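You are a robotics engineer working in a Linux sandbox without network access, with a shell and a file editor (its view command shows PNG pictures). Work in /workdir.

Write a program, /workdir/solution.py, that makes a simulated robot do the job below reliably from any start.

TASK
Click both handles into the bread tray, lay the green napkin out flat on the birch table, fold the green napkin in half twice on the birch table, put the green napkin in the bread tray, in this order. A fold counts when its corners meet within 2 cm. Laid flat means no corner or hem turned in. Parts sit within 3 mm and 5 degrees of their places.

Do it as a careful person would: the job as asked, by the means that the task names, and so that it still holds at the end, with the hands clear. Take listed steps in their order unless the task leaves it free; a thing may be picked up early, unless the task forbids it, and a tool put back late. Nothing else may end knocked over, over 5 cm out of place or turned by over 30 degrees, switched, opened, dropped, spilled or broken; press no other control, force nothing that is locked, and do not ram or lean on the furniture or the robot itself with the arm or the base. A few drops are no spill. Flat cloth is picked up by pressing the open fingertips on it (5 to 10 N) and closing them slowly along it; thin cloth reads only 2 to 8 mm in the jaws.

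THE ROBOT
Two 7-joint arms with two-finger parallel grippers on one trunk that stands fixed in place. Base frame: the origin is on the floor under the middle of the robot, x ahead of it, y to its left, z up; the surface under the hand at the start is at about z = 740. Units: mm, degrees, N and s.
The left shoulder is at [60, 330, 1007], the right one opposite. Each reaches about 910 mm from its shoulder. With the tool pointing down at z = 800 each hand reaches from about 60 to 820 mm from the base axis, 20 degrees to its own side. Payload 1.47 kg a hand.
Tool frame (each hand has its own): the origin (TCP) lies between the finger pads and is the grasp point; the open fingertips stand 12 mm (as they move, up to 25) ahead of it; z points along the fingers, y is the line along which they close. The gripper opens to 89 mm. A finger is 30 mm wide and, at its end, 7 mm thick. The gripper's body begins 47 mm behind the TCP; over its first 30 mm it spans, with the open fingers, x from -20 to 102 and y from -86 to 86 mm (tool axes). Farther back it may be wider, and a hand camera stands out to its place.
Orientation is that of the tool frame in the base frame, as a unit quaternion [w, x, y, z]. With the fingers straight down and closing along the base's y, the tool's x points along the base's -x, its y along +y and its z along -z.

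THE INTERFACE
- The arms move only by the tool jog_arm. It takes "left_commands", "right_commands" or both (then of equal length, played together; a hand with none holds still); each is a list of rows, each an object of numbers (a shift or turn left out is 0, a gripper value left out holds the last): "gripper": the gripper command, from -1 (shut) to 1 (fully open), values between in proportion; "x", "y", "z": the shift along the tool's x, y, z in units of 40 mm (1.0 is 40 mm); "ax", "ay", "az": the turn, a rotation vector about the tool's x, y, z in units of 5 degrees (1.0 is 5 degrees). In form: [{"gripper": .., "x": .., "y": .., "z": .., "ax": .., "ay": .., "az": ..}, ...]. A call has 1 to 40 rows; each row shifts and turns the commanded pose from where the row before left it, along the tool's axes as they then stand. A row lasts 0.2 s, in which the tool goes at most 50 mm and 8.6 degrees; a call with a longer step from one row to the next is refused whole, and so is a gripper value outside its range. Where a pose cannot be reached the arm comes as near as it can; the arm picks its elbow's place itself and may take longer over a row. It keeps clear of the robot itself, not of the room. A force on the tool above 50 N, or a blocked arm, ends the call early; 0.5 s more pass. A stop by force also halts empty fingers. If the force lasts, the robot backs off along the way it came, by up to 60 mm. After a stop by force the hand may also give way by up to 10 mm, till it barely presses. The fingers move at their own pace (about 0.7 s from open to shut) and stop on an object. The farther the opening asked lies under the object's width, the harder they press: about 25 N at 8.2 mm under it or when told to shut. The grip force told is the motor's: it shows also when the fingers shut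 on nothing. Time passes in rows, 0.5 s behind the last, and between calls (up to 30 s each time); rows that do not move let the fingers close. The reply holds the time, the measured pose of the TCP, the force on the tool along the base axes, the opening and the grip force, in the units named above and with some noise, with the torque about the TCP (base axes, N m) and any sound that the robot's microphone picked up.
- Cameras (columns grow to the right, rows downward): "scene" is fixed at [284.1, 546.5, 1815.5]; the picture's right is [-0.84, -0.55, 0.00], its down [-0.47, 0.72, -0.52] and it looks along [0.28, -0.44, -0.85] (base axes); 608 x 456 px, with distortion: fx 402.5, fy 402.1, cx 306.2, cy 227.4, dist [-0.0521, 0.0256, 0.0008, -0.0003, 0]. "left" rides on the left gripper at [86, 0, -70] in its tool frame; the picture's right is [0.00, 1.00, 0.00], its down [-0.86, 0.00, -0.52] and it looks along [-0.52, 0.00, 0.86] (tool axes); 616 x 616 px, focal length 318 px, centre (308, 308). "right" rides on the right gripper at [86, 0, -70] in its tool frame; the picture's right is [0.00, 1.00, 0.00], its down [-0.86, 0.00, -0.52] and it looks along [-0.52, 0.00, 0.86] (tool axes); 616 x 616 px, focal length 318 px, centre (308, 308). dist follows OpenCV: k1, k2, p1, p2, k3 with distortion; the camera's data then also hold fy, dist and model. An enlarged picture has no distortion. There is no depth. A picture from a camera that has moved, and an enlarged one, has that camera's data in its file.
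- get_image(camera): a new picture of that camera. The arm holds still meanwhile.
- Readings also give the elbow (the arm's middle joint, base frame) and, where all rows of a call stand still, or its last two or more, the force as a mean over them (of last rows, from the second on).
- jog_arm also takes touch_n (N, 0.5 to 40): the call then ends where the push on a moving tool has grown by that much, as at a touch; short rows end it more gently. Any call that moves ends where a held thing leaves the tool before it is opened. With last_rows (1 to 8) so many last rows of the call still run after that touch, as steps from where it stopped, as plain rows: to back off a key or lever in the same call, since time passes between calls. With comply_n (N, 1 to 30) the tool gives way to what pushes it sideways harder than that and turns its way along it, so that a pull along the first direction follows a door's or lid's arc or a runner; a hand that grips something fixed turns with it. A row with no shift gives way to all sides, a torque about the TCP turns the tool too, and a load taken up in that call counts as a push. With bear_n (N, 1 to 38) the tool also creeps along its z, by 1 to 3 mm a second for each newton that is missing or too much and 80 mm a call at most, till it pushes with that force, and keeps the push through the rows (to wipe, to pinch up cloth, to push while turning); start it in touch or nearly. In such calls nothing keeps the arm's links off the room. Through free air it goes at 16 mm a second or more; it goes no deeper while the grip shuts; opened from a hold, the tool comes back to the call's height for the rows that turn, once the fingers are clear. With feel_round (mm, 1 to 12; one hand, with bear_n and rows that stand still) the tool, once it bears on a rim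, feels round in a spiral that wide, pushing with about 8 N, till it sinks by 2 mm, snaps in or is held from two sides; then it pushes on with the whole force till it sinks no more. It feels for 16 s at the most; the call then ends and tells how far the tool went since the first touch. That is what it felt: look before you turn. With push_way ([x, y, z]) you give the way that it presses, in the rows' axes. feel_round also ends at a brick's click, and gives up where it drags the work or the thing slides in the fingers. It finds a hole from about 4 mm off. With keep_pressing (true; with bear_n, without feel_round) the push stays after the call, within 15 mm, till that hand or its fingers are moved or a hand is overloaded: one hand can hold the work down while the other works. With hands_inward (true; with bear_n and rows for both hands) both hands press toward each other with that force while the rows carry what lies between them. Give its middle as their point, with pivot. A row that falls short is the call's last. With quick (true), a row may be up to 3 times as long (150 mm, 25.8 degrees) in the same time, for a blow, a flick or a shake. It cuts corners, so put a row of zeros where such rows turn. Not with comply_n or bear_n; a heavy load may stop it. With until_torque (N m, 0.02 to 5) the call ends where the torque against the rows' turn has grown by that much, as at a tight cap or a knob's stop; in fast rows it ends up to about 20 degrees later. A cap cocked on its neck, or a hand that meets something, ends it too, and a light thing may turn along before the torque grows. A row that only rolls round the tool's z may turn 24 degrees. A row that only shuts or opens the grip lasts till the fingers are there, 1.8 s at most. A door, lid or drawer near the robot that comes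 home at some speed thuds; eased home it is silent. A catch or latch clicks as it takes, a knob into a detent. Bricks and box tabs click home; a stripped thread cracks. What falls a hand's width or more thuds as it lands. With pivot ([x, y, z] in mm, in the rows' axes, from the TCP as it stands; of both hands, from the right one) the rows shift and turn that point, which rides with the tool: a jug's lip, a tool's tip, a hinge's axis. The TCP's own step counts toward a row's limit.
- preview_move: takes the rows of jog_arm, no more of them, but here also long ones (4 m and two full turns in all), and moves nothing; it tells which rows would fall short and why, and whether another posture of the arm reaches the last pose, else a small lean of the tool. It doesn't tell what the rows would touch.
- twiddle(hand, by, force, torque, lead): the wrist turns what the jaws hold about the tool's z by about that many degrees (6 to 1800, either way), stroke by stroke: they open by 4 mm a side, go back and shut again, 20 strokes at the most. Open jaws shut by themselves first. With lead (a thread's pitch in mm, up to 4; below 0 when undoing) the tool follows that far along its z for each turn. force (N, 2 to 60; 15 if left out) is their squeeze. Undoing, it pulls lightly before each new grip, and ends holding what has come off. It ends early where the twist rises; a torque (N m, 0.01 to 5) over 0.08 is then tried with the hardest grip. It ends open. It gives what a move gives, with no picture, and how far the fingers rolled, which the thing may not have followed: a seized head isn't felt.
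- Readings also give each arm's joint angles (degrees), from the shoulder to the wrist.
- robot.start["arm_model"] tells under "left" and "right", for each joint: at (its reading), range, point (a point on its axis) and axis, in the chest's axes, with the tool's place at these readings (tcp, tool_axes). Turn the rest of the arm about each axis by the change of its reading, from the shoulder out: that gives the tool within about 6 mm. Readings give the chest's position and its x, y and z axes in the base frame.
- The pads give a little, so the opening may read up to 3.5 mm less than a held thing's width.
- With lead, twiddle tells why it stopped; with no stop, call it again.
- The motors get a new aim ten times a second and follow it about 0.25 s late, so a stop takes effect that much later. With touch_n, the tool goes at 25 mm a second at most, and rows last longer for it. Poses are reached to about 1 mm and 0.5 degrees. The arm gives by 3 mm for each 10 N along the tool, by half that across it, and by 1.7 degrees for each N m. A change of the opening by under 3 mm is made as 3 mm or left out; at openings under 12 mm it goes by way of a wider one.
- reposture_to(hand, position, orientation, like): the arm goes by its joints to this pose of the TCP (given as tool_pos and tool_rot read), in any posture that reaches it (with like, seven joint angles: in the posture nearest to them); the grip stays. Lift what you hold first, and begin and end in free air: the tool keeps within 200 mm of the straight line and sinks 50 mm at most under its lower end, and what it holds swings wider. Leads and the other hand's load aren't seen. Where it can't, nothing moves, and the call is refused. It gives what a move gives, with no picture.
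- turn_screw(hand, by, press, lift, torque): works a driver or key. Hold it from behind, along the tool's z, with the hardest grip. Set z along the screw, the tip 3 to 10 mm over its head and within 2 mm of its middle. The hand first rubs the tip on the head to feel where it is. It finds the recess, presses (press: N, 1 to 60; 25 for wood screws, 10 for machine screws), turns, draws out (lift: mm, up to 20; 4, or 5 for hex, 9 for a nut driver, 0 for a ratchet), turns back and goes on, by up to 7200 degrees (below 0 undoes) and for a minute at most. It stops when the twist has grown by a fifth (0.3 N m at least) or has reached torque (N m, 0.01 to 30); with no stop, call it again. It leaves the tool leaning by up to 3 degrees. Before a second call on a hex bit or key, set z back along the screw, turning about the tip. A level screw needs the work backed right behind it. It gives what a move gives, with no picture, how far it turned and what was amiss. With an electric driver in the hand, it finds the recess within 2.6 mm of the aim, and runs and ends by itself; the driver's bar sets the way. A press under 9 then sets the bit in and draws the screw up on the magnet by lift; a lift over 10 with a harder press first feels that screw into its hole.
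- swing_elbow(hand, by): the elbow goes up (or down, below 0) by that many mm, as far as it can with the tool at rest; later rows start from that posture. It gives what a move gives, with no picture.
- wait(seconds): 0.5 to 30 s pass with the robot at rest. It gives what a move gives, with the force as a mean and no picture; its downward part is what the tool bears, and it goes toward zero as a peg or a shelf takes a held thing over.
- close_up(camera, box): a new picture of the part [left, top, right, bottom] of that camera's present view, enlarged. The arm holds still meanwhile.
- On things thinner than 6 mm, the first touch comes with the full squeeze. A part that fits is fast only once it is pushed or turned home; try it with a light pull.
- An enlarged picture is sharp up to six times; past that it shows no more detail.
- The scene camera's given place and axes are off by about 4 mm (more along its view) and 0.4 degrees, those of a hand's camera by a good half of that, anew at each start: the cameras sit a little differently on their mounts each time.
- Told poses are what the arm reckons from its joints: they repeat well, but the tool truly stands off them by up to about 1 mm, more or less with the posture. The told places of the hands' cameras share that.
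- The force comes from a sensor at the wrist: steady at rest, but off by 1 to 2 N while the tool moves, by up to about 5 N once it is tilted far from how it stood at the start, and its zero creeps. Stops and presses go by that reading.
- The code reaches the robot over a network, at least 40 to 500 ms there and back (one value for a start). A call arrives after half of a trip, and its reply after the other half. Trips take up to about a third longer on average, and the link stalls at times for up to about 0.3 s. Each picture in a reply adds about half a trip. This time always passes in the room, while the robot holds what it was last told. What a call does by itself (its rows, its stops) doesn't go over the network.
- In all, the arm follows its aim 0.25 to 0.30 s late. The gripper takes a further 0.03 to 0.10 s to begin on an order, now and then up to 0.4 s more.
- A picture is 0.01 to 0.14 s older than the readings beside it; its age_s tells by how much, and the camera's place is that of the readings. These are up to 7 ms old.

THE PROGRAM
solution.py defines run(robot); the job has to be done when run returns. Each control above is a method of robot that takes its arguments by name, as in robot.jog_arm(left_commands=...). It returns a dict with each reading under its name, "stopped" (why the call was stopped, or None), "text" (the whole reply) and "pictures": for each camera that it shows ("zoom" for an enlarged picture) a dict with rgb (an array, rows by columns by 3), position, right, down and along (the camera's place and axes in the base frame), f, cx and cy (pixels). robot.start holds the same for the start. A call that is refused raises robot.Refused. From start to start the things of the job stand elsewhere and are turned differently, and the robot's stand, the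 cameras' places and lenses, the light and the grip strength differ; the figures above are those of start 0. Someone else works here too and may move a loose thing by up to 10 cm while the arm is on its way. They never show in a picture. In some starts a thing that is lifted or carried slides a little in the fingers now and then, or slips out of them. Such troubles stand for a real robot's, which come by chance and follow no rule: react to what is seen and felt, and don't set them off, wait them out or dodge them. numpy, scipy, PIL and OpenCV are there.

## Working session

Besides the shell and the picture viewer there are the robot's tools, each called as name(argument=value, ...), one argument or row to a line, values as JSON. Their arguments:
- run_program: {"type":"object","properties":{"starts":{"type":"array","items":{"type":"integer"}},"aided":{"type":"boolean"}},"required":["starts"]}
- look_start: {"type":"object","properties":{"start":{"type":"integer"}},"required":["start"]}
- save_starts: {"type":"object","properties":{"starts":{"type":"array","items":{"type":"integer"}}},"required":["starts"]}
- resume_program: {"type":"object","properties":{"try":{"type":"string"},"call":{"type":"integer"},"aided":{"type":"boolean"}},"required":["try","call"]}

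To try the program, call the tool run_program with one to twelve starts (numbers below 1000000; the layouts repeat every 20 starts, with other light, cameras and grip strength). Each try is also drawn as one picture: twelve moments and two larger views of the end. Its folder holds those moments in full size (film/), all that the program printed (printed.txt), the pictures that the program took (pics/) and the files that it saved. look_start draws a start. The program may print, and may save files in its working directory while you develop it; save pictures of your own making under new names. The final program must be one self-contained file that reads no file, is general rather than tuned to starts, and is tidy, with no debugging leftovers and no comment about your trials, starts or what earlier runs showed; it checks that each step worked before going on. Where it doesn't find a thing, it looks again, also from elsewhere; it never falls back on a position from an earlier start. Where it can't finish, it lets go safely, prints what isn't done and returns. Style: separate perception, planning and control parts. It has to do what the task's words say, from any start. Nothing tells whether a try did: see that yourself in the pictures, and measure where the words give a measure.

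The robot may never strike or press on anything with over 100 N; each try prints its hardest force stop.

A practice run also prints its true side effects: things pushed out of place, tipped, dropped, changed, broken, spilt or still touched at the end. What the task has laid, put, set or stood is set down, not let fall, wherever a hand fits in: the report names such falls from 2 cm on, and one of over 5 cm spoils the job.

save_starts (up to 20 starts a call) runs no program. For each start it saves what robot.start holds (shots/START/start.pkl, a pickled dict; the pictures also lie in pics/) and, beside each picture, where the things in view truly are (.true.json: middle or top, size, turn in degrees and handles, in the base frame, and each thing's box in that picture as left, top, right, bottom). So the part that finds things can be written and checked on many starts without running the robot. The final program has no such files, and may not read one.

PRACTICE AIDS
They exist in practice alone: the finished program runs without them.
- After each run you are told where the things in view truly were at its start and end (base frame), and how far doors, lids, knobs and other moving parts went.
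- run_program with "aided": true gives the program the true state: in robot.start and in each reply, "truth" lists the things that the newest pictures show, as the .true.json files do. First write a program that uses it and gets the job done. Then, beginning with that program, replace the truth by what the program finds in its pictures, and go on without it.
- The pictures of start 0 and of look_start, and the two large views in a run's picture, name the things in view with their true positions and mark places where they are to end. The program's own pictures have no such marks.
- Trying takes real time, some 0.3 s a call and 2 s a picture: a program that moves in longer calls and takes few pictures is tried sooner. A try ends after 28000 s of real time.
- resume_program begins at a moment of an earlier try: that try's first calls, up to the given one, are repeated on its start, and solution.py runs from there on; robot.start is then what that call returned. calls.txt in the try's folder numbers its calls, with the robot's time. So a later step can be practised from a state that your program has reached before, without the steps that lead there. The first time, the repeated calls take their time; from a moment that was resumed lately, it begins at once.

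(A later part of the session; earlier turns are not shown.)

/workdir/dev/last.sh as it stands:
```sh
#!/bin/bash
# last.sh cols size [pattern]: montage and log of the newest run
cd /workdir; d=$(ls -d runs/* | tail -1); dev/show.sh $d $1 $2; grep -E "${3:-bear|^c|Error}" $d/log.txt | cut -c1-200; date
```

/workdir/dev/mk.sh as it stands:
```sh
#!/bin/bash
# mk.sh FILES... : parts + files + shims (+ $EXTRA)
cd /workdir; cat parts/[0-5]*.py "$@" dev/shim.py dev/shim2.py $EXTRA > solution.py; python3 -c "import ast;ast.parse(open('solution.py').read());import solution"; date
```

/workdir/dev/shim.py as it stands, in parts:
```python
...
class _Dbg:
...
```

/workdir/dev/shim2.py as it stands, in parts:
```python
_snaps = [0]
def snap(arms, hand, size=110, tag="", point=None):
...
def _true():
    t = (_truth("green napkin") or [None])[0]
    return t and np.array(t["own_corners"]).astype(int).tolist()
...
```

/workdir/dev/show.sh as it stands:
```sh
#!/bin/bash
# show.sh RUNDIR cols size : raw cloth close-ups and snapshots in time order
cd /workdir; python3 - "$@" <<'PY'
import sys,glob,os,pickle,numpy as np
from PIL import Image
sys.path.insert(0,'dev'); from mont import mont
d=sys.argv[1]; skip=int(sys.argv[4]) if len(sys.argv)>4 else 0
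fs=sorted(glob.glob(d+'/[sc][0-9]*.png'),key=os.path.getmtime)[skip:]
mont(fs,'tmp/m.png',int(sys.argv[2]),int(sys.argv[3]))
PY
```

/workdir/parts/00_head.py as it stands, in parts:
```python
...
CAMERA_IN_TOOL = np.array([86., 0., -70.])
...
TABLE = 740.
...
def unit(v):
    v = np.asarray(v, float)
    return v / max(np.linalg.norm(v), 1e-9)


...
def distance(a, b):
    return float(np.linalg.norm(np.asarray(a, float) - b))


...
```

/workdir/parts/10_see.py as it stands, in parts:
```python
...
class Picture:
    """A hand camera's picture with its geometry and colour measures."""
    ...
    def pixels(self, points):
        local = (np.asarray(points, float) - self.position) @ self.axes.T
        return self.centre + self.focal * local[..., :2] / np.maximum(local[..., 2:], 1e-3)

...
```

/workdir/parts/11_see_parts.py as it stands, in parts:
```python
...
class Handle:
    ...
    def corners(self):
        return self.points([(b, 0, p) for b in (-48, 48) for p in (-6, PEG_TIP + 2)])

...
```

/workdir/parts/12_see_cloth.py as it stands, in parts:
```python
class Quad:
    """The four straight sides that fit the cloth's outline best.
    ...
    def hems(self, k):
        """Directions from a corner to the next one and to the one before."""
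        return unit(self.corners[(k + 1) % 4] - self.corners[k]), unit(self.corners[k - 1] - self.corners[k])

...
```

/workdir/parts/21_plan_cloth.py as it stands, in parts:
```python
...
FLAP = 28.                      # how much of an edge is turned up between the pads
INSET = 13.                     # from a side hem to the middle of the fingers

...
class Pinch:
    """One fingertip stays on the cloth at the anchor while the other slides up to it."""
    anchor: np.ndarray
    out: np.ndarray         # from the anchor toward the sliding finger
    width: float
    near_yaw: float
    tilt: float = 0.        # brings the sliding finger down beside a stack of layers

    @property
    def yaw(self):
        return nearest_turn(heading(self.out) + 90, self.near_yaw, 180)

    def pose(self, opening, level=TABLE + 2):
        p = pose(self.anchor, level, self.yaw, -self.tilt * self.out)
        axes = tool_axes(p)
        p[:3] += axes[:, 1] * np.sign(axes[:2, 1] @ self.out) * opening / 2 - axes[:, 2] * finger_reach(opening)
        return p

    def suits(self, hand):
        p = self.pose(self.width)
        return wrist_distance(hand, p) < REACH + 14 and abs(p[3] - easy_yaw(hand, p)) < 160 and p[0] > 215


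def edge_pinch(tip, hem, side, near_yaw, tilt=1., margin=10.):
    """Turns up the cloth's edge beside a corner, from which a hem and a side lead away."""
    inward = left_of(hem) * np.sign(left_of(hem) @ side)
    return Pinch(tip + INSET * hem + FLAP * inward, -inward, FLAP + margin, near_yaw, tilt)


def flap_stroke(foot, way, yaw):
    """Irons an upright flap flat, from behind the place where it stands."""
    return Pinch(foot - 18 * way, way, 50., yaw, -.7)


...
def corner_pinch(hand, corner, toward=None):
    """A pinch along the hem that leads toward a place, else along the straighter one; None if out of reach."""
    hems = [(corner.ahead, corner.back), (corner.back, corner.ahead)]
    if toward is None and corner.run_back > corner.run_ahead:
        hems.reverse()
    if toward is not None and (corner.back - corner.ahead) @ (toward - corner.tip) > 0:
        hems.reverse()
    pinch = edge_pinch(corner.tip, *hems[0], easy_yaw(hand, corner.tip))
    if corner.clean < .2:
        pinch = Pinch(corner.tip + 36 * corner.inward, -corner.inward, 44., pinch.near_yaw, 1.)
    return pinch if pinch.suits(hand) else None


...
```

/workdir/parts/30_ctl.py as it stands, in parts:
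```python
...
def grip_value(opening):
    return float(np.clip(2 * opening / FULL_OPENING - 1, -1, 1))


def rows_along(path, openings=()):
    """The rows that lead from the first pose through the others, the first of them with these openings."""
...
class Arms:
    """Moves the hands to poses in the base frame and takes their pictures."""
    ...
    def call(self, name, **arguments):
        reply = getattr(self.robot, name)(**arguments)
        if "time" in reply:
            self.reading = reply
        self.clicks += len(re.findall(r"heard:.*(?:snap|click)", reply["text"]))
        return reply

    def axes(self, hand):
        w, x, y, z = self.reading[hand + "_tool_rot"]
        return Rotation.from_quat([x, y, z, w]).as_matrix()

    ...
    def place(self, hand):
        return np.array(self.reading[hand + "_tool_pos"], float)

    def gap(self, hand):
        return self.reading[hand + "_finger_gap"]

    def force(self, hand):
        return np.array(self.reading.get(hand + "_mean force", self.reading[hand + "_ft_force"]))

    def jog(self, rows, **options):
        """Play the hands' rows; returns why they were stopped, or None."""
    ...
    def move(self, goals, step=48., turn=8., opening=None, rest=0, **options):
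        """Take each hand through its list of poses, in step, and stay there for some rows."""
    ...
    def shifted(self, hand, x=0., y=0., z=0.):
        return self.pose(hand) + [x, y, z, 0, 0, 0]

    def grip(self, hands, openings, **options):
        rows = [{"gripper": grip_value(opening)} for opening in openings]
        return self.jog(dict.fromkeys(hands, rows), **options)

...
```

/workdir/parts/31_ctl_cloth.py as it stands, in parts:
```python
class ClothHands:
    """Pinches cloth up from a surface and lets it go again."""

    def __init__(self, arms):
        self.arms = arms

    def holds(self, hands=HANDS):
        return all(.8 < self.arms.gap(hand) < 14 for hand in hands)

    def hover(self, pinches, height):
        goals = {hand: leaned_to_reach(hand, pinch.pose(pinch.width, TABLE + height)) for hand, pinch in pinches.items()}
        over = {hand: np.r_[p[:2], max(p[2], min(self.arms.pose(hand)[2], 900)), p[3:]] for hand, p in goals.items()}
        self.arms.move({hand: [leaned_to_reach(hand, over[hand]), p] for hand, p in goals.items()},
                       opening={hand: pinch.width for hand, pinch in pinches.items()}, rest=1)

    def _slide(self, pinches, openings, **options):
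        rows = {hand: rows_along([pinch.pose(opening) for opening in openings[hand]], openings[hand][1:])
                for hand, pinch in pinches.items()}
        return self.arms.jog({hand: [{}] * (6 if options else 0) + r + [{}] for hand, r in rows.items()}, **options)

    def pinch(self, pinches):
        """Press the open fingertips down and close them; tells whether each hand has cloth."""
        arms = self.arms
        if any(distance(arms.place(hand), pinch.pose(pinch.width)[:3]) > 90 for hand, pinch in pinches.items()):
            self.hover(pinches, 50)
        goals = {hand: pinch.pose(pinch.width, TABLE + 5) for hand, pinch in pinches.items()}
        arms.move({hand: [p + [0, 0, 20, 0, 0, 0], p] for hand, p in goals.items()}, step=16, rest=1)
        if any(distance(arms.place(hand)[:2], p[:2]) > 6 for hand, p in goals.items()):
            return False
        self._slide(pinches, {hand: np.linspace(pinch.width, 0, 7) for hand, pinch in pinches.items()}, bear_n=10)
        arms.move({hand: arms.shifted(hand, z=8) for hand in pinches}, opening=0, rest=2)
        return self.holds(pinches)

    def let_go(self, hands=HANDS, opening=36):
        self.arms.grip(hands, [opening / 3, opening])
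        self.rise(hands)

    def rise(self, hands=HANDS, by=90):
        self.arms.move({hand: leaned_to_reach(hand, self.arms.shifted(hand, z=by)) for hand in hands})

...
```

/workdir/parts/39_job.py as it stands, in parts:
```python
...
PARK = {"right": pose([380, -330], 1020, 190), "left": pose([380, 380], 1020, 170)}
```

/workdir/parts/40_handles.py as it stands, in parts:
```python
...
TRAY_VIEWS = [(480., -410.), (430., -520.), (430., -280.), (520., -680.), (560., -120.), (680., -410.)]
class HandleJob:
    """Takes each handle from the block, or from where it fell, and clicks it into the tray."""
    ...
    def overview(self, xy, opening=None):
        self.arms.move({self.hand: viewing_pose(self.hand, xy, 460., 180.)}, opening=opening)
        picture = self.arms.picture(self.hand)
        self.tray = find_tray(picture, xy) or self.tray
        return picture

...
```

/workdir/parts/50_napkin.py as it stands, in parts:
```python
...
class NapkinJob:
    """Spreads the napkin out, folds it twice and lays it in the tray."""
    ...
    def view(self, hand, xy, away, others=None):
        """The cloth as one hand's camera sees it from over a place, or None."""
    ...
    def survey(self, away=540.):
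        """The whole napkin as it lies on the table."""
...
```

View /workdir/tmp/m.png

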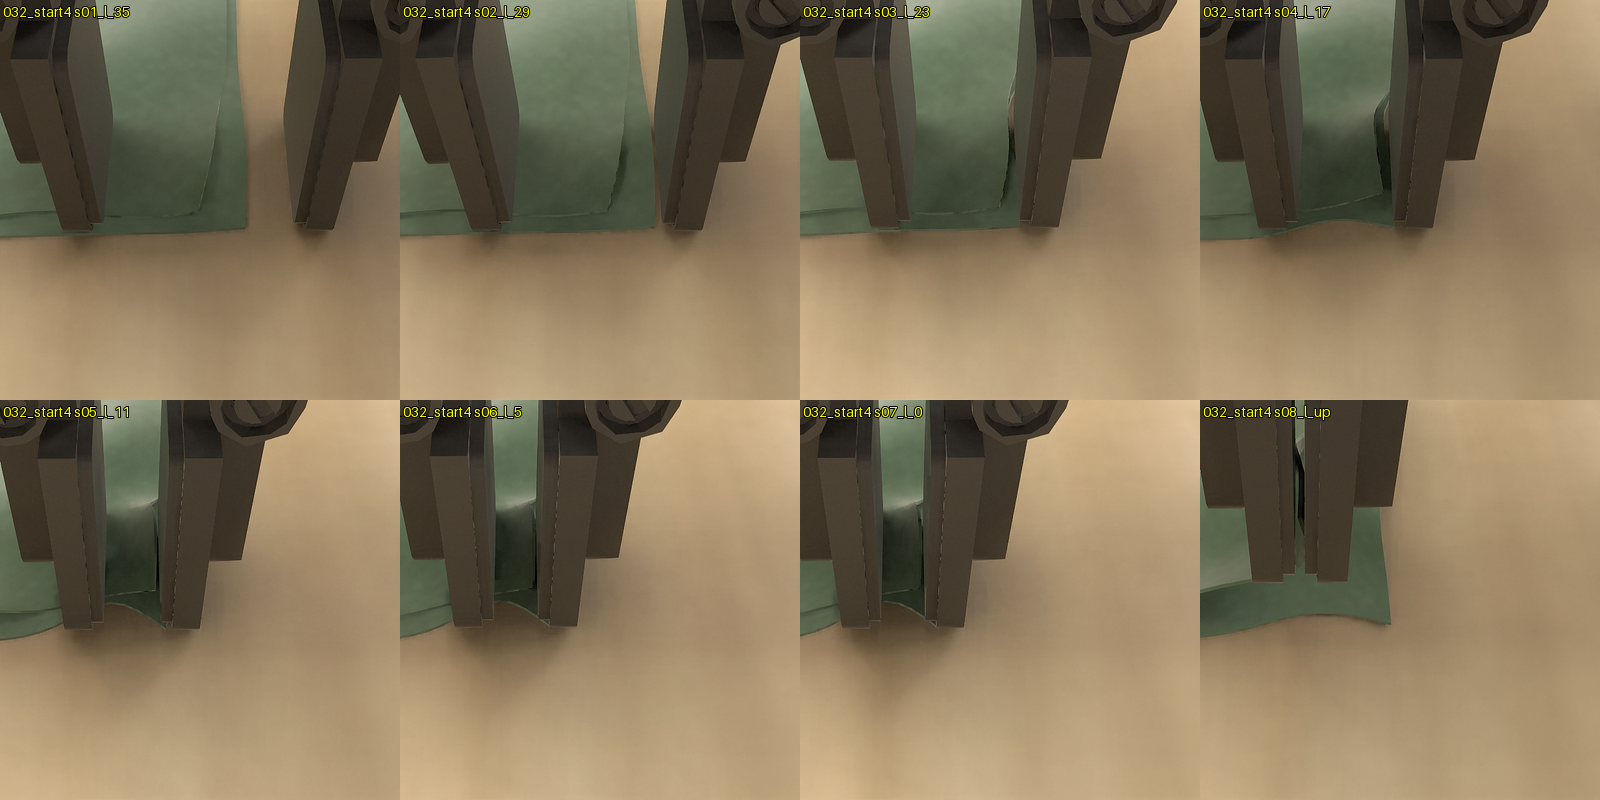

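```bash
cd /workdir && tail -4 runs/032_start4/log.txt | cut -c1-200; cat > dev/e21.py <<'E'
def tilted(p, opening, h):
    return Pinch(p.anchor, p.out, p.width, p.near_yaw, math.degrees(math.asin(min(h / (opening + 7), .2)))).pose(opening)
def run(robot):
    arms = Arms(robot); job = NapkinJob(arms); H = job.hands
    tip = np.array([296.4, 251.6]); hems = (np.array([0, -1.]), np.array([1., 0]))
    p = Pinch(tip + 15 * hems[0] + 36 * hems[1], -hems[1], 43., 270., 2.3)
    H.hover({"left": p}, 45)
    arms.move({"left": [p.pose(43, TABLE + 25), p.pose(43, TABLE + 5)]}, step=16, rest=1)
    arms.jog({"left": [{}] * 6}, bear_n=8, keep_pressing=True)
    pt = np.r_[tip + [18, 0], 748]
    snap(arms, "left", 80, "43", pt)
    ops = np.linspace(43, 0, 9); hs = np.linspace(2., 3., 9)
    path = [tilted(p, o, h) for o, h in zip(ops, hs)]
    for k in range(0, 8, 2):
        arms.jog({"left": rows_along(path[k:k + 3], ops[k + 1:k + 3]) + [{}]}, bear_n=8, keep_pressing=True)
        snap(arms, "left", 80, "%d" % ops[k + 2], pt)
    arms.jog({"left": [{"gripper": -1.}] + [{}] * 4}, bear_n=2, keep_pressing=True)
    snap(arms, "left", 80, "shut", pt)
    arms.move({"left": p.pose(2, TABLE + 20)}, opening=0, rest=2, step=8)
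    snap(arms, "left", 80, "up", pt)
    arms.move({"left": p.pose(2, TABLE + 60) + [50, 0, 0, 0, 0, 0]})
    snap(arms, "left", 160, "up")
    print("!", _true(), arms.gap("left"))
E
dev/mk.sh dev/e21.py
```

```text
    #13 t=158.8 jog_arm {'bear_n': 7, 'keep_pressing': True} | l [321.2, 238.1, 767.1, 270.0, 2.5, -0.1] F[-1.4, 0.1, 6.1] M[-0.01, -0.03, 0.0] g8.1/10
    #15 t=160.5 jog_arm {'bear_n': 7, 'keep_pressing': True} | l [323.6, 238.0, 766.9, 270.0, 2.5, -0.1] F[-1.9, 0.3, 6.9] M[0.01, -0.02, 0.01] g8.1/10
    #17 t=162.4 jog_arm  | l [323.3, 238.2, 779.7, 270.0, 2.4, 0.0] F[-0.4, -0.2, 0.0] M[0.05, -0.03, 0.01] g1.7/28
! [[651, 237, 755], [324, 246, 764], [308, 252, 741], [623, 224, 741]] 1.7
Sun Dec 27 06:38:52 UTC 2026
```

resume_program(
  try="027_start4",
  call=73,
  aided=true,
)

```text
start 4: the program ran to its end; ended at 163 s after 18 calls; force stops 0; side effects: bread napkin is still touched; picture: runs/033_start4/film.png
truly, at the start (base frame, mm): bread tray middle [387.0, -450.0, 756.0], turned -91.0 degrees; brass handle middle [566.0, -495.0, 779.0], turned -180.0 degrees; brass handle middle [566.0, -375.0, 779.0], turned -180.0 degrees; green napkin middle [505.0, 253.0, 759.0], its own corners [[422.0, 191.0, 741.0], [448.0, 275.0, 740.0], [449.0, 277.0, 776.0], [655.0, 212.0, 741.0]], 26% lying open; birch table top [596.0, -380.0, 740.0], turned -90.0 degrees; bread tray top [387.0, -450.0, 748.0], turned -91.0 degrees; handle block middle [566.0, -435.0, 753.0], turned -90.0 degrees
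truly, at the end (base frame, mm): bread tray middle [387.0, -450.0, 756.0], turned -91.0 degrees; brass handle middle [566.0, -495.0, 779.0], turned -180.0 degrees; brass handle middle [566.0, -375.0, 779.0], turned -180.0 degrees; green napkin middle [480.0, 166.0, 746.0], its own corners [[651.0, 237.0, 755.0], [375.0, 247.0, 809.0], [306.0, 252.0, 741.0], [624.0, 224.0, 741.0]], 49% lying open; birch table top [596.0, -380.0, 740.0], turned -90.0 degrees; bread tray top [387.0, -450.0, 748.0], turned -91.0 degrees; handle block middle [566.0, -435.0, 753.0], turned -90.0 degrees
real 94 s; ! [[651, 237, 755], [375, 246, 809], [306, 252, 741], [624, 224, 741]] 10.7
```

```bash
cd /workdir && dev/last.sh 4 400
```

```text
    #3 t=149.2 jog_arm {'bear_n': 8, 'keep_pressing': True} | l [311.3, 236.9, 765.0, 269.8, 2.2, -0.1] F[-1.7, 0.2, 6.9] M[0.01, 0.09, 0.03] g43.5/2
    #5 t=151.1 jog_arm {'bear_n': 8, 'keep_pressing': True} | l [315.7, 236.5, 766.1, 269.9, 3.0, 0.1] F[-2.0, 1.2, 9.6] M[-0.01, 0.12, -0.02] g30.4/0
    #7 t=152.9 jog_arm {'bear_n': 8, 'keep_pressing': True} | l [319.2, 236.8, 766.5, 269.8, 4.6, 0.1] F[-5.1, 0.3, 9.9] M[0.01, 0.22, -0.03] g21.2/2
    #9 t=154.8 jog_arm {'bear_n': 8, 'keep_pressing': True} | l [323.7, 236.6, 766.9, 269.8, 9.0, -0.1] F[-1.6, -1.7, 3.9] M[0.03, 0.07, 0.04] g12.5/8
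    #11 t=156.6 jog_arm {'bear_n': 8, 'keep_pressing': True} | l [325.2, 236.7, 766.7, 269.8, 9.9, 0.1] F[0.0, 0.7, 0.6] M[-0.05, -0.04, -0.01] g10.7/25 stops so far: 1 stopped in row 2 (left hand): t
    #13 t=158.9 jog_arm {'bear_n': 2, 'keep_pressing': True} | l [325.3, 236.6, 766.7, 269.8, 9.9, 0.1] F[-0.6, 0.5, 1.7] M[-0.01, -0.03, -0.01] g10.7/25 stops so far: 1
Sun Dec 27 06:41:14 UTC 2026
```

View /workdir/tmp/m.png

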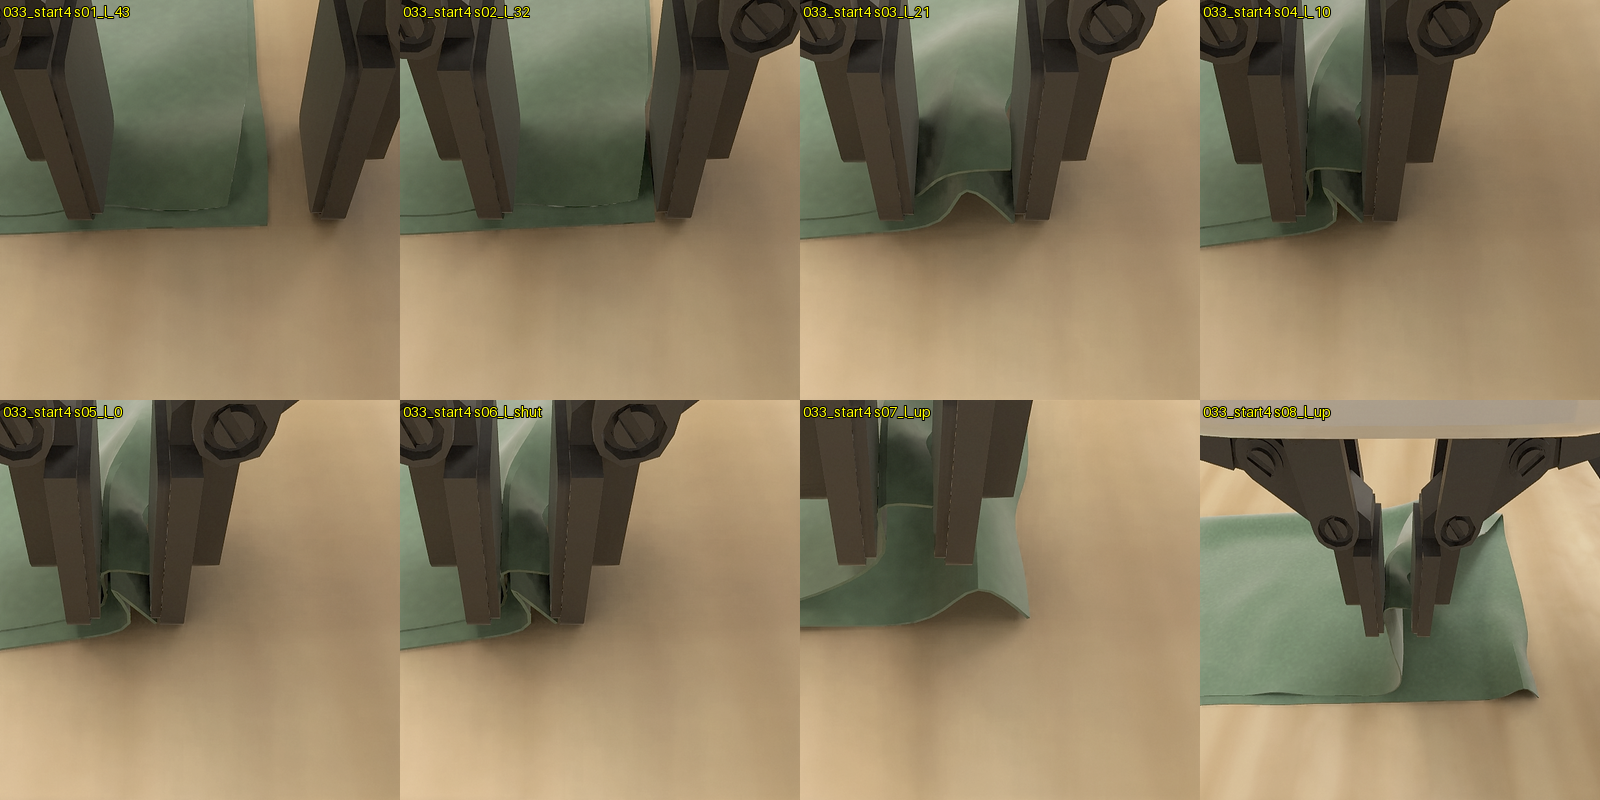

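```bash
cd /workdir && cat > dev/e21.py <<'E'
def tilted(p, opening, h):
    return Pinch(p.anchor, p.out, p.width, p.near_yaw, math.degrees(math.asin(min(h / (opening + 7), .15)))).pose(opening)
def run(robot):
    arms = Arms(robot); job = NapkinJob(arms); H = job.hands
    tip = np.array([296.4, 251.6]); hems = (np.array([0, -1.]), np.array([1., 0]))
    p = Pinch(tip + 15 * hems[0] + 31 * hems[1], -hems[1], 38., 270., 2.5)
    H.hover({"left": p}, 45)
    arms.move({"left": [p.pose(38, TABLE + 25), p.pose(38, TABLE + 5)]}, step=16, rest=1)
    pt = np.r_[tip + [18, 0], 748]
    ops = np.linspace(38, 8, 7); hs = np.linspace(2., 3., 7)
    path = [tilted(p, o, h) for o, h in zip(ops, hs)]
    arms.jog({"left": [{}] * 6 + rows_along(path, ops[1:]) + [{}]}, bear_n=8, keep_pressing=True)
    snap(arms, "left", 70, "slid", pt)
    arms.jog({"left": [{"gripper": -1.}] + [{}] * 2}, bear_n=2, keep_pressing=True)
    snap(arms, "left", 70, "shut", pt)
    for k in range(3):
        if arms.gap("left") < 4: break
        arms.grip(["left"], [arms.gap("left") + 6])
        snap(arms, "left", 70, "eased", pt)
        arms.grip(["left"], [0])
        snap(arms, "left", 70, "shut", pt)
    arms.move({"left": p.pose(2, TABLE + 20)}, opening=0, rest=2, step=8)
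    snap(arms, "left", 80, "up", pt)
    print("!", _true(), arms.gap("left"))
E
dev/mk.sh dev/e21.py
```

```text
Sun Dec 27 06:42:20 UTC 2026
```

resume_program(
  try="027_start4",
  call=73,
  aided=true,
)

```text
start 4: the program ran to its end; ended at 155 s after 8 calls; force stops 0; side effects: bread napkin is still touched; picture: runs/034_start4/film.png
truly, at the start (base frame, mm): bread tray middle [387.0, -450.0, 756.0], turned -91.0 degrees; brass handle middle [566.0, -495.0, 779.0], turned -180.0 degrees; brass handle middle [566.0, -375.0, 779.0], turned -180.0 degrees; green napkin middle [505.0, 253.0, 759.0], its own corners [[422.0, 191.0, 741.0], [448.0, 275.0, 740.0], [449.0, 277.0, 776.0], [655.0, 212.0, 741.0]], 26% lying open; birch table top [596.0, -380.0, 740.0], turned -90.0 degrees; bread tray top [387.0, -450.0, 748.0], turned -91.0 degrees; handle block middle [566.0, -435.0, 753.0], turned -90.0 degrees
truly, at the end (base frame, mm): bread tray middle [387.0, -450.0, 756.0], turned -91.0 degrees; brass handle middle [566.0, -495.0, 779.0], turned -180.0 degrees; brass handle middle [566.0, -375.0, 779.0], turned -180.0 degrees; green napkin middle [478.0, 166.0, 742.0], its own corners [[651.0, 237.0, 755.0], [325.0, 248.0, 762.0], [305.0, 250.0, 741.0], [624.0, 224.0, 741.0]], 50% lying open; birch table top [596.0, -380.0, 740.0], turned -90.0 degrees; bread tray top [387.0, -450.0, 748.0], turned -91.0 degrees; handle block middle [566.0, -435.0, 753.0], turned -90.0 degrees
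real 82 s; ! [[651, 237, 755], [325, 248, 762], [305, 250, 741], [624, 224, 741]] 1.7
```

```bash
cd /workdir && dev/last.sh 5 320 "jog_arm"
```

```text
    #1 t=144.9 jog_arm  | l [308.5, 235.8, 807.5, 269.8, 2.7, -0.1] F[-0.1, -0.1, 0.1] M[0.0, -0.01, 0.0] g38.0/0
    #2 t=147.2 jog_arm  | l [307.5, 236.8, 767.1, 269.8, 2.5, -0.1] F[-0.1, 0.1, 0.1] M[-0.02, -0.02, 0.0] g38.0/0
    #3 t=150.6 jog_arm {'bear_n': 8, 'keep_pressing': True} | l [320.2, 236.3, 766.5, 270.0, 8.4, -0.1] F[-0.8, 0.2, 4.0] M[-0.03, -0.09, -0.01] g8.1/2
    #5 t=152.7 jog_arm {'bear_n': 2, 'keep_pressing': True} | l [320.3, 235.7, 770.4, 269.8, 8.8, -0.2] F[0.1, -0.7, 6.0] M[0.03, -0.09, -0.01] g2.9/18
    #7 t=154.8 jog_arm  | l [324.2, 237.3, 784.5, 270.4, 2.5, 0.1] F[-0.4, 0.1, -0.1] M[0.0, -0.03, 0.0] g1.7/28
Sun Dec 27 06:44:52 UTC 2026
```

View /workdir/tmp/m.png

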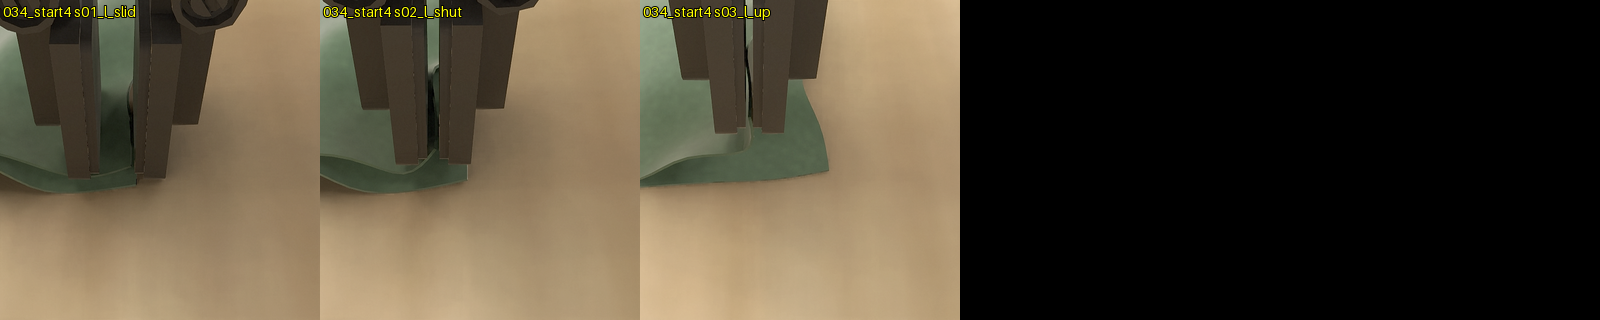

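```bash
cd /workdir && cat > dev/e21.py <<'E'
def tilted(p, opening, h):
    return Pinch(p.anchor, p.out, p.width, p.near_yaw, math.degrees(math.asin(min(h / (opening + 7), .12)))).pose(opening)
FL, HH, BEAR = 34, 1.55, 16
def run(robot):
    arms = Arms(robot); job = NapkinJob(arms); H = job.hands
    tip = np.array([296.4, 251.6]); hems = (np.array([0, -1.]), np.array([1., 0]))
    W = FL + 6
    p = Pinch(tip + 15 * hems[0] + FL * hems[1], -hems[1], W, 270., math.degrees(HH / (W + 7)))
    H.hover({"left": p}, 45)
    arms.move({"left": [p.pose(W, TABLE + 25), p.pose(W, TABLE + 4)]}, step=16, rest=1)
    pt = np.r_[tip + [22, 0], 748]
    ops = np.linspace(W, 4, 9)
    path = [tilted(p, o, HH) for o in ops]
    arms.jog({"left": [{}] * 7 + rows_along(path[:5], ops[1:5]) + [{}]}, bear_n=BEAR, keep_pressing=True)
    snap(arms, "left", 70, "half", pt)
    arms.jog({"left": rows_along(path[4:], ops[5:]) + [{}]}, bear_n=BEAR, keep_pressing=True)
    snap(arms, "left", 70, "slid", pt)
    arms.move({"left": arms.shifted("left", z=.5)}, opening=0, rest=3)
    snap(arms, "left", 70, "shut", pt)
    for k in range(2):
        if arms.gap("left") < 4: break
        arms.grip(["left"], [arms.gap("left") + 6])
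        snap(arms, "left", 70, "eased", pt)
        arms.grip(["left"], [0])
        snap(arms, "left", 70, "shut", pt)
    arms.move({"left": p.pose(2, TABLE + 20)}, opening=0, rest=2, step=8)
    snap(arms, "left", 80, "up", pt)
    print("!", _true(), arms.gap("left"))
E
dev/mk.sh dev/e21.py
```

```text
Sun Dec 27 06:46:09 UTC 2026
```

resume_program(
  try="027_start4",
  call=73,
  aided=true,
)

```text
start 4: the program ran to its end; ended at 158 s after 10 calls; force stops 0; side effects: bread napkin is still touched; picture: runs/035_start4/film.png
truly, at the start (base frame, mm): bread tray middle [387.0, -450.0, 756.0], turned -91.0 degrees; brass handle middle [566.0, -495.0, 779.0], turned -180.0 degrees; brass handle middle [566.0, -375.0, 779.0], turned -180.0 degrees; green napkin middle [505.0, 253.0, 759.0], its own corners [[422.0, 191.0, 741.0], [448.0, 275.0, 740.0], [449.0, 277.0, 776.0], [655.0, 212.0, 741.0]], 26% lying open; birch table top [596.0, -380.0, 740.0], turned -90.0 degrees; bread tray top [387.0, -450.0, 748.0], turned -91.0 degrees; handle block middle [566.0, -435.0, 753.0], turned -90.0 degrees
truly, at the end (base frame, mm): bread tray middle [387.0, -450.0, 756.0], turned -91.0 degrees; brass handle middle [566.0, -495.0, 779.0], turned -180.0 degrees; brass handle middle [566.0, -375.0, 779.0], turned -180.0 degrees; green napkin middle [474.0, 169.0, 743.0], its own corners [[649.0, 239.0, 754.0], [325.0, 237.0, 779.0], [323.0, 248.0, 747.0], [622.0, 225.0, 741.0]], 49% lying open; birch table top [596.0, -380.0, 740.0], turned -90.0 degrees; bread tray top [387.0, -450.0, 748.0], turned -91.0 degrees; handle block middle [566.0, -435.0, 753.0], turned -90.0 degrees
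real 74 s; ! [[649, 239, 754], [325, 237, 779], [323, 248, 747], [622, 225, 741]] 2.9
```

```bash
cd /workdir && dev/last.sh 4 320 "jog_arm"
```

```text
    #1 t=145.0 jog_arm  | l [310.3, 235.9, 807.8, 269.8, 2.0, -0.1] F[-0.8, 0.1, 0.2] M[-0.03, -0.1, 0.0] g40.0/0
    #2 t=147.2 jog_arm  | l [309.8, 236.5, 766.9, 269.8, 2.0, -0.1] F[0.0, 0.0, 0.1] M[0.0, -0.01, 0.0] g40.0/0
    #3 t=150.4 jog_arm {'bear_n': 16, 'keep_pressing': True} | l [318.7, 235.9, 765.8, 269.9, 2.8, -0.0] F[-7.3, 1.0, 19.9] M[0.07, 0.26, -0.01] g22.3/3
    #5 t=152.8 jog_arm {'bear_n': 16, 'keep_pressing': True} | l [328.4, 235.5, 766.3, 269.9, 7.3, -0.2] F[-4.0, -0.2, 16.0] M[-0.03, -0.02, -0.01] g8.1/20
    #7 t=154.8 jog_arm  | l [329.3, 234.9, 766.1, 269.9, 7.5, -0.2] F[0.8, -1.4, 9.3] M[-0.04, -0.06, 0.0] g2.9/5
    #9 t=157.1 jog_arm  | l [326.1, 238.9, 780.6, 270.0, 1.6, 0.2] F[-0.2, 0.1, -0.0] M[-0.03, -0.03, 0.0] g2.9/6
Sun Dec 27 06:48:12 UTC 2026
```

View /workdir/tmp/m.png

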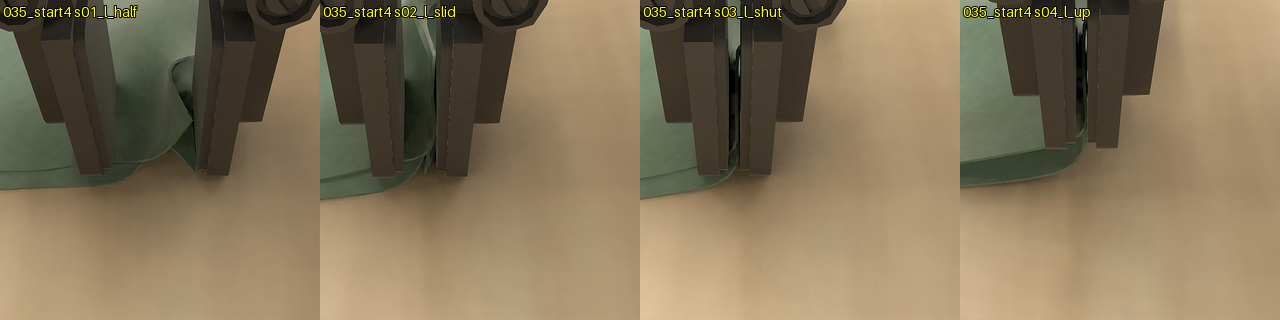

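```bash
cd /workdir && python3 - <<'E'
import re,glob
for f in sorted(glob.glob('runs/031_start*/log.txt')):
    L=open(f).read().split('\n'); out=[]
    for i,l in enumerate(L):
        if l.startswith('> pinched'):
            g=lambda s: re.findall(r' g([\d.]+)/(\d+)',s)
            a,b=g(L[i-2]),g(L[i-1])
            nxt=next((g(x) for x in L[i+1:] if 'jog_arm' in x),[])
            for k in range(len(b)):
                out.append('%s>%s>%s'%('/'.join(a[k]) if k<len(a) else '-','/'.join(b[k]),'/'.join(nxt[k]) if len(nxt)==len(b) else '-'))
    print(f.split('/')[1],' '.join(out[-10:]))
E
```

```text
031_start0 8.6/23>2.0/8>2.0/8 8.6/5>2.0/25>2.0/25 8.6/23>2.0/8>2.0/8 8.2/8>2.0/25>2.0/25 2.0/25>2.0/25>2.0/25 8.2/5>2.0/25>2.0/25 8.6/22>2.3/7>2.3/6 8.2/7>2.0/25>2.0/25 2.3/8>2.3/9>2.3/8 2.3/8>2.3/8>2.3/8
031_start1 2.1/27>2.1/28>- 2.3/28>2.3/28>2.3/28 9.2/27>9.2/28>- 2.3/3>2.3/3>- 3.9/10>3.2/8>3.2/8 1.6/28>1.6/28>1.6/28 2.3/12>2.1/11>2.1/11 2.1/28>2.1/28>2.1/28 2.1/28>2.1/28>2.1/28 2.1/29>2.1/27>2.1/28
031_start10 2.9/12>2.4/11>2.4/11 1.9/11>1.9/12>- 0.0/20>0.0/20>36.0/0
031_start11 1.4/18>1.4/18>1.4/18 8.3/22>2.2/6>2.2/6 2.2/22>2.2/22>2.2/22 2.2/18>2.2/18>2.2/18 2.2/22>2.2/22>2.2/22 2.2/25>2.2/24>2.2/25 7.6/6>2.2/25>2.2/25 7.2/5>2.5/24>2.5/25 11.5/24>11.5/24>11.5/24 6.1/11>3.2/25>2.9/25
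031_start12 2.1/28>2.1/29>2.1/28 2.1/28>2.1/28>2.1/28 2.1/28>2.1/28>2.1/28 2.1/28>2.1/27>2.1/28 2.1/29>2.1/28>2.1/28 2.1/28>2.1/28>2.1/28 2.3/28>2.3/28>2.3/28 5.7/6>5.2/5>5.2/4 11.2/28>10.9/28>10.9/28 9.9/26>9.6/25>9.6/25
031_start2 1.9/16>1.9/16>1.9/15 1.9/23>1.9/24>1.9/22 1.9/7>1.5/8>1.5/8 1.9/20>1.9/20>1.9/20 2.2/3>2.2/2>2.2/3 2.2/23>1.9/23>1.9/23 8.1/4>1.9/18>1.9/18 1.9/23>1.9/23>1.9/23 3.7/23>3.7/23>3.7/23 1.9/21>1.9/20>1.9/20
031_start3 8.1/4>1.9/22>1.9/23 5.9/4>1.9/27>1.9/28 1.9/28>1.9/28>1.9/28 1.9/25>1.9/25>1.9/26 1.9/27>1.9/27>1.9/28 1.9/28>1.9/28>1.9/28 7.8/4>2.8/28>2.8/28 3.1/28>3.1/28>3.1/28 3.1/28>3.1/28>3.1/27 10.8/25>10.5/25>10.5/24
031_start7 2.1/27>2.1/28>2.1/28 2.1/28>2.1/28>2.1/28 4.0/7>1.7/28>1.7/28 2.1/28>2.1/28>2.1/28 6.1/8>1.7/28>1.7/28 2.7/3>2.1/28>2.1/28 1.7/10>1.7/10>1.7/10 2.3/28>2.3/28>2.3/28 2.7/6>2.7/5>2.7/5 8.8/27>3.6/12>3.1/11
031_start8 10.8/26>10.4/25>10.0/23 2.0/27>2.0/28>2.0/28 2.0/28>2.0/28>2.0/28 2.0/27>2.0/27>2.0/28 2.0/28>2.0/28>2.0/28 1.6/25>1.6/26>1.6/26 7.5/6>1.6/27>1.6/28 5.2/3>3.6/27>3.6/28 6.4/7>3.2/28>3.2/28 2.3/28>2.3/28>2.0/28
031_start9 1.9/8>1.9/8>- 1.9/20>1.9/20>- 1.9/18>1.9/18>1.9/18 1.9/26>1.9/27>1.9/27 1.9/23>1.9/23>1.9/24 7.6/8>1.6/28>1.6/28 2.4/28>2.4/28>2.4/28 5.9/3>3.2/28>3.2/28 5.9/21>4.9/17>4.1/28 5.1/19>2.7/28>2.4/28
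```

```bash
cd /workdir && python3 - <<'E'
import re
p='parts/21_plan_cloth.py'; s=open(p).read()
s=s.replace('''    tilt: float = 0.        # brings the sliding finger down beside a stack of layers
''','''    step: float = 0.        # how much lower the sliding fingertip stands, beside a stack of layers
''')
s=s.replace('''        p = pose(self.anchor, level, self.yaw, -self.tilt * self.out)
''','''        tilt = math.degrees(self.step / (max(opening, 8.) + FINGER))
        p = pose(self.anchor, level, self.yaw, -tilt * self.out)
''')
s=s.replace('''def edge_pinch(tip, hem, side, near_yaw, tilt=1., margin=10.):''','''def edge_pinch(tip, hem, side, near_yaw, layers=1, margin=10.):''')
s=s.replace('''FLAP + margin, near_yaw, tilt)''','''FLAP + margin, near_yaw, layers * LAYER)''')
s=s.replace('''50., yaw, -.7)''','''50., yaw, -.3)''')
s=s.replace('''44., pinch.near_yaw, 1.)''','''44., pinch.near_yaw, LAYER)''')
s=s.replace('''INSET = 13. ''','''LAYER = .78                     # thickness of the cloth under a fingertip
FINGER = 7.                     # thickness of a fingertip
INSET = 13. ''')
open(p,'w').write(s)
p='parts/30_ctl.py'; s=open(p).read()
s=s.replace('''    def force(self, hand):''','''    def squeeze(self, hand):
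        return self.reading[hand + "_gripper_force"]

    def force(self, hand):''')
open(p,'w').write(s)
p='parts/31_ctl_cloth.py'; s=open(p).read()
a=s.index('        self._slide(pinches, {hand: np.linspace(pinch.width, 0, 7)'); b=s.index('    def let_go')
s=s[:a]+'''        self._slide(pinches, {hand: np.linspace(pinch.width, 9, 7) for hand, pinch in pinches.items()}, bear_n=PRESS)
        arms.move({hand: arms.shifted(hand, z=.27 * arms.force(hand)[2]) for hand in pinches}, rest=2)
        arms.grip(pinches, [0])
        self.tighten(pinches)
        return self.holds(pinches)

    def tighten(self, hands):
        """Shut anew the jaws that have stuck on a crosswise bit of cloth, or have gone slack."""
        arms = self.arms
        for _ in range(3):
            slack = [hand for hand in hands if arms.gap(hand) > 4.8 or arms.squeeze(hand) < 15]
            if not slack:
                return
            arms.jog({hand: [{"gripper": grip_value(opening)} for opening in (arms.gap(hand) + 5, 0)] for hand in slack})

'''+s[b:]
s=s.replace('''class ClothHands:''','''PRESS = 15.             # N on the fingertips in a pinch


class ClothHands:''')
open(p,'w').write(s)
E
cat >> dev/shim.py <<'E'
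def scene(arms, point, size=400, tag=""):
    if not hasattr(_Dbg, "scene"):
        _Dbg.scene = Picture(arms.call("get_image", camera="scene")["pictures"]["scene"])
    P = _Dbg.scene; u = P.pixels(point); s = int(P.focal * size / distance(P.position, point))
    l, t = int(np.clip(u[0] - s / 2, 0, 608 - s)), int(np.clip(u[1] - s / 2, 0, 456 - s))
    im = arms.call("close_up", camera="scene", box=[l, t, l + s, t + s])["pictures"]["zoom"]["rgb"]
    _snaps[0] += 1
    cv2.imwrite("s%02d_sc_%s.png" % (_snaps[0], tag), (255 * (np.asarray(im) / 255.) ** .7).astype(np.uint8)[::-1, ::-1, ::-1])
    print("> scene", tag, _true())
def side(arms, point, size=330, tag=""):
    """the left camera, from wherever it is"""
    R = arms.axes("left"); pos = arms.place("left") + R @ CAMERA_IN_TOOL
    snap(arms, "left", size, tag, point); print("> side", tag, _true())
E
grep -n "def \|tray" parts/40_handles.py | head -50; grep -E "^(c|q|>|!)" runs/031_start12/log.txt | tail -12 | cut -c1-200; grep -E "^(c|q|>|!)" runs/031_start11/log.txt | tail -10 | cut -c1-200
```

```text
7:    """Takes each handle from the block, or from where it fell, and clicks it into the tray."""
11:    def __init__(self, arms):
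13:        self.tray = None
16:    def run(self):
22:        raise Trouble("the handles are not both clicked into the tray")
24:    def overview(self, xy, opening=None):
27:        self.tray = find_tray(picture, xy) or self.tray
30:    def holds(self, hand):
33:    def is_fitted(self, picture, patch):
36:        return any(distance(middle, self.tray.socket(end)) < 30 for end in ends)
38:    def fetch(self):
42:            patches = [p for p in brass_patches(picture) if self.tray and not self.is_fitted(picture, p)]
49:        raise Trouble("the tray or a handle is nowhere to be seen")
51:    def fetch_standing(self, handle):
61:    def draw_out(self, grip):
74:    def insert(self, end):
92:        raise Trouble("a handle does not go into the tray's holes")
94:    def aim_at_socket(self, end):
97:        across = -left_of(self.tray.along)
98:        beside = self.tray.socket(end) - 35 * end * self.tray.along - 12 * across
106:        holes = [[*(self.tray.socket(end) + side * 70 * across), RIM] for side in (1, -1)]
108:        handle, socket = held_handle(picture, tcp, axes), find_socket(picture, self.tray.socket(end), across)
111:            self.overview(self.tray.middle + [90, 0])
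114:        self.tray = Tray(middle[:2] - end * SOCKET_OFFSET * left_of(across), left_of(across))
120:    def press_home(self, seat):
141:    def survey_loose(self, hand, xy):
157:    def fetch_loose(self, xy):
165:        spot = np.array([440., max(self.tray.middle[1] + 270., -110.)])
176:    def nip(self, hand, point, yaw):
186:    def shift_lying(self, handle, spot):
204:    def hand_over(self, handle, spot):
> left behind False [[381, 259, 810], [643, 248, 746], [643, 252, 748], [382, 251, 837]]
> corner [646.2 248.5] -> [647.3 249. ] true [[576, 249, 789], [643, 248, 746], [643, 252, 748], [577, 240, 817]]
> corner [640.6  72.7] -> [642.9  84.6] true [[576, 249, 790], [643, 248, 746], [643, 252, 748], [576, 240, 817]]
c10 left area 0.26 true [[648, 245, 752], [645, 249, 741], [645, 253, 742], [650, 239, 742]] 0.25
q  t=259 [[465, 73], [644, 75], [649, 255], [471, 252]] sides [178. 180. 177. 179.] gaps [4. 1. 5. 0.] waves [0. 2. 2. 2.] cr [23. 58. 47. 22.]
! fold 2 True t=259
> carry
> corner [471.3 251.6] -> [476.3 250.7] true [[648, 245, 752], [645, 249, 741], [645, 253, 742], [650, 239, 742]]
> corner [465.4  72.9] -> [469.5  75. ] true [[648, 245, 752], [645, 249, 741], [645, 253, 742], [650, 239, 742]]
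> pinched True {'l': ([504.0, 237.0], 178, 10.9), 'r': ([498.0, 87.0], 178, 9.6)}
c11 right area 0.28 true [[469, -407, 765], [459, -405, 749], [412, -506, 749], [445, -543, 760]] 0.27
q  t=316 [[313, -557], [489, -619], [462, -399], [280, -380]] sides [187. 222. 183. 180.] gaps [-6. 15.  1. 19.] waves [ 7. 12. 55. 58.] cr [162.  23.  98.  20.]
> corner [647.3  88.7] -> [643.7  89.5] true [[569, 256, 802], [635, 260, 747], [634, 265, 745], [569, 250, 806]]
c11 left area 0.26 true [[639, 265, 745], [636, 264, 745], [635, 268, 744], [632, 264, 750]] 0.26
q  t=282 [[477, 74], [656, 97], [641, 269], [461, 255]] sides [180. 173. 180. 182.] gaps [2. 2. 4. 1.] waves [1. 1. 1. 1.] cr [24. 48. 49. 24.]
! fold 2 True t=282
> carry
> corner [461.  254.9] -> [462.3 252. ] true [[639, 265, 745], [636, 264, 745], [635, 268, 744], [632, 264, 750]]
> corner [477.1  73.6] -> [480.2  72.5] true [[639, 265, 745], [636, 264, 745], [635, 268, 744], [632, 264, 750]]
> pinched True {'l': ([491.0, 241.0], -175, 11.5), 'r': ([507.0, 88.0], -175, 3.2)}
c12 right area 0.29 true [[472, -519, 749], [456, -513, 751], [498, -388, 755], [496, -416, 759]] 0.27
q  t=345 [[335, -561], [531, -602], [487, -380], [318, -386]] sides [200. 226. 168. 176.] gaps [ 2. 17.  2. 11.] waves [ 4. 12. 76. 33.] cr [23. 33. 81. 24.]
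```

```bash
cd /workdir && cat > dev/e22.py <<'E'
def run(robot):
    arms = Arms(robot); job = NapkinJob(arms); H = job.hands; hj = HandleJob(arms)
    hj.overview(TRAY_VIEWS[0]); tray = hj.tray
    job.last_seen = np.array([560., 170.])
    quad = Quad(job.survey(380))
    mid = (quad.corners[0] + quad.corners[3]) / 2
    inward = unit(quad.hems(0)[0] + quad.hems(3)[1])
    p = Pinch(mid + 34 * inward, -inward, 42., 90., 4 * LAYER)
    arms.move({"left": pose([480, 430], 860, 270, [0, -35])})
    print("! pinch", H.pinch({"right": p}), arms.gap("right"), arms.squeeze("right"))
    snap(arms, "right", 90, "pinched")
    side(arms, np.r_[quad.middle, 750], 260, "pinched")
    foot = p.anchor
    arms.move({"right": [pose(foot + [50, 0], 830, 90), pose(foot + [100, 0], 910, 90), pose(foot + [90, 0], 960, 90)]}, step=25, rest=3)
    side(arms, arms.place("right") - [0, 0, 90], 260, "hang")
    scene(arms, arms.place("right") - [0, 0, 90], 330, "hang")
    m = tray.middle
    arms.move({"right": [pose([m[0] + 150, foot[1] - 150], 1000, 90), pose([m[0] + 150, m[1]], 1000, 90)], "left": pose([m[0] + 60, m[1] + 400], 900, 270, [0, -35])}, step=32, rest=3)
    for k, (x, z) in enumerate([(155, 935), (105, 925), (60, 890), (0, 835), (-58, 783)]):
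        arms.move({"right": pose(m + [x, 0], z, 90)}, step=20, rest=1)
        side(arms, np.r_[m + [60, 0], 830], 330, "lay%d" % k)
    arms.grip(["right"], [12, 30])
    H.rise(["right"])
    arms.move({"left": PARK["left"]})
    job.view("right", m, 380)
    print("!", _true())
E
dev/mk.sh dev/e22.py; grep -n "class Tray" -A16 parts/11_see_parts.py; grep -n TRAY_VIEWS parts/*.py | head -2
```

```text
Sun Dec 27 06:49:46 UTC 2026
144:class Tray:
145-    """The tray's middle, and the direction from its right end wall to its left one."""
146-    middle: np.ndarray
147-    along: np.ndarray
148-
149-    def socket(self, end):
150-        """The middle between the two holes of the right (-1) or left (1) end wall."""
151-        return self.middle + end * SOCKET_OFFSET * self.along
152-
153-
154-def find_tray(picture, near, reach=220.):
155-    """The dark rectangle of the tray's size within reach of a place, or None."""
156-    light = np.log(picture.brightness)
157-    half = np.array(TRAY_SIZE) / 2
158-
159-    def search(middle, angles, reach, step):
160-        best = (-1., None)
parts/40_handles.py:3:TRAY_VIEWS = [(480., -410.), (430., -520.), (430., -280.), (520., -680.), (560., -120.), (680., -410.)]
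parts/40_handles.py:40:        for xy in TRAY_VIEWS:
```

resume_program(
  try="031_start12",
  call=136,
  aided=true,
)

```text
start 12: the program ran to its end; ended at 321 s after 37 calls; force stops 0; side effects: none; picture: runs/036_start12/film.png
truly, at the start (base frame, mm): bread tray middle [379.0, -484.0, 756.0], turned -84.0 degrees; brass handle middle [583.0, -563.0, 779.0], turned -179.0 degrees; brass handle middle [581.0, -443.0, 779.0], turned -179.0 degrees; green napkin middle [462.0, 168.0, 761.0], its own corners [[370.0, 119.0, 741.0], [414.0, 233.0, 741.0], [447.0, 192.0, 771.0], [514.0, 76.0, 741.0]], 21% lying open; birch table top [596.0, -430.0, 740.0], turned -90.0 degrees; bread tray top [379.0, -484.0, 748.0], turned -84.0 degrees; handle block middle [582.0, -503.0, 753.0], turned -89.0 degrees
truly, at the end (base frame, mm): bread tray middle [379.0, -484.0, 756.0], turned -84.0 degrees; brass handle middle [583.0, -563.0, 779.0], turned -179.0 degrees; brass handle middle [581.0, -443.0, 779.0], turned -179.0 degrees; green napkin middle [431.0, -436.0, 762.0], its own corners [[471.0, -406.0, 760.0], [471.0, -387.0, 763.0], [519.0, -309.0, 741.0], [546.0, -376.0, 741.0]], 25% lying open; birch table top [596.0, -430.0, 740.0], turned -90.0 degrees; bread tray top [379.0, -484.0, 748.0], turned -84.0 degrees; handle block middle [582.0, -503.0, 753.0], turned -89.0 degrees
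real 236 s; ! pinch True 10.9 25.4 ! [[471, -406, 760], [471, -387, 763], [519, -309, 741], [546, -376, 741]]
```

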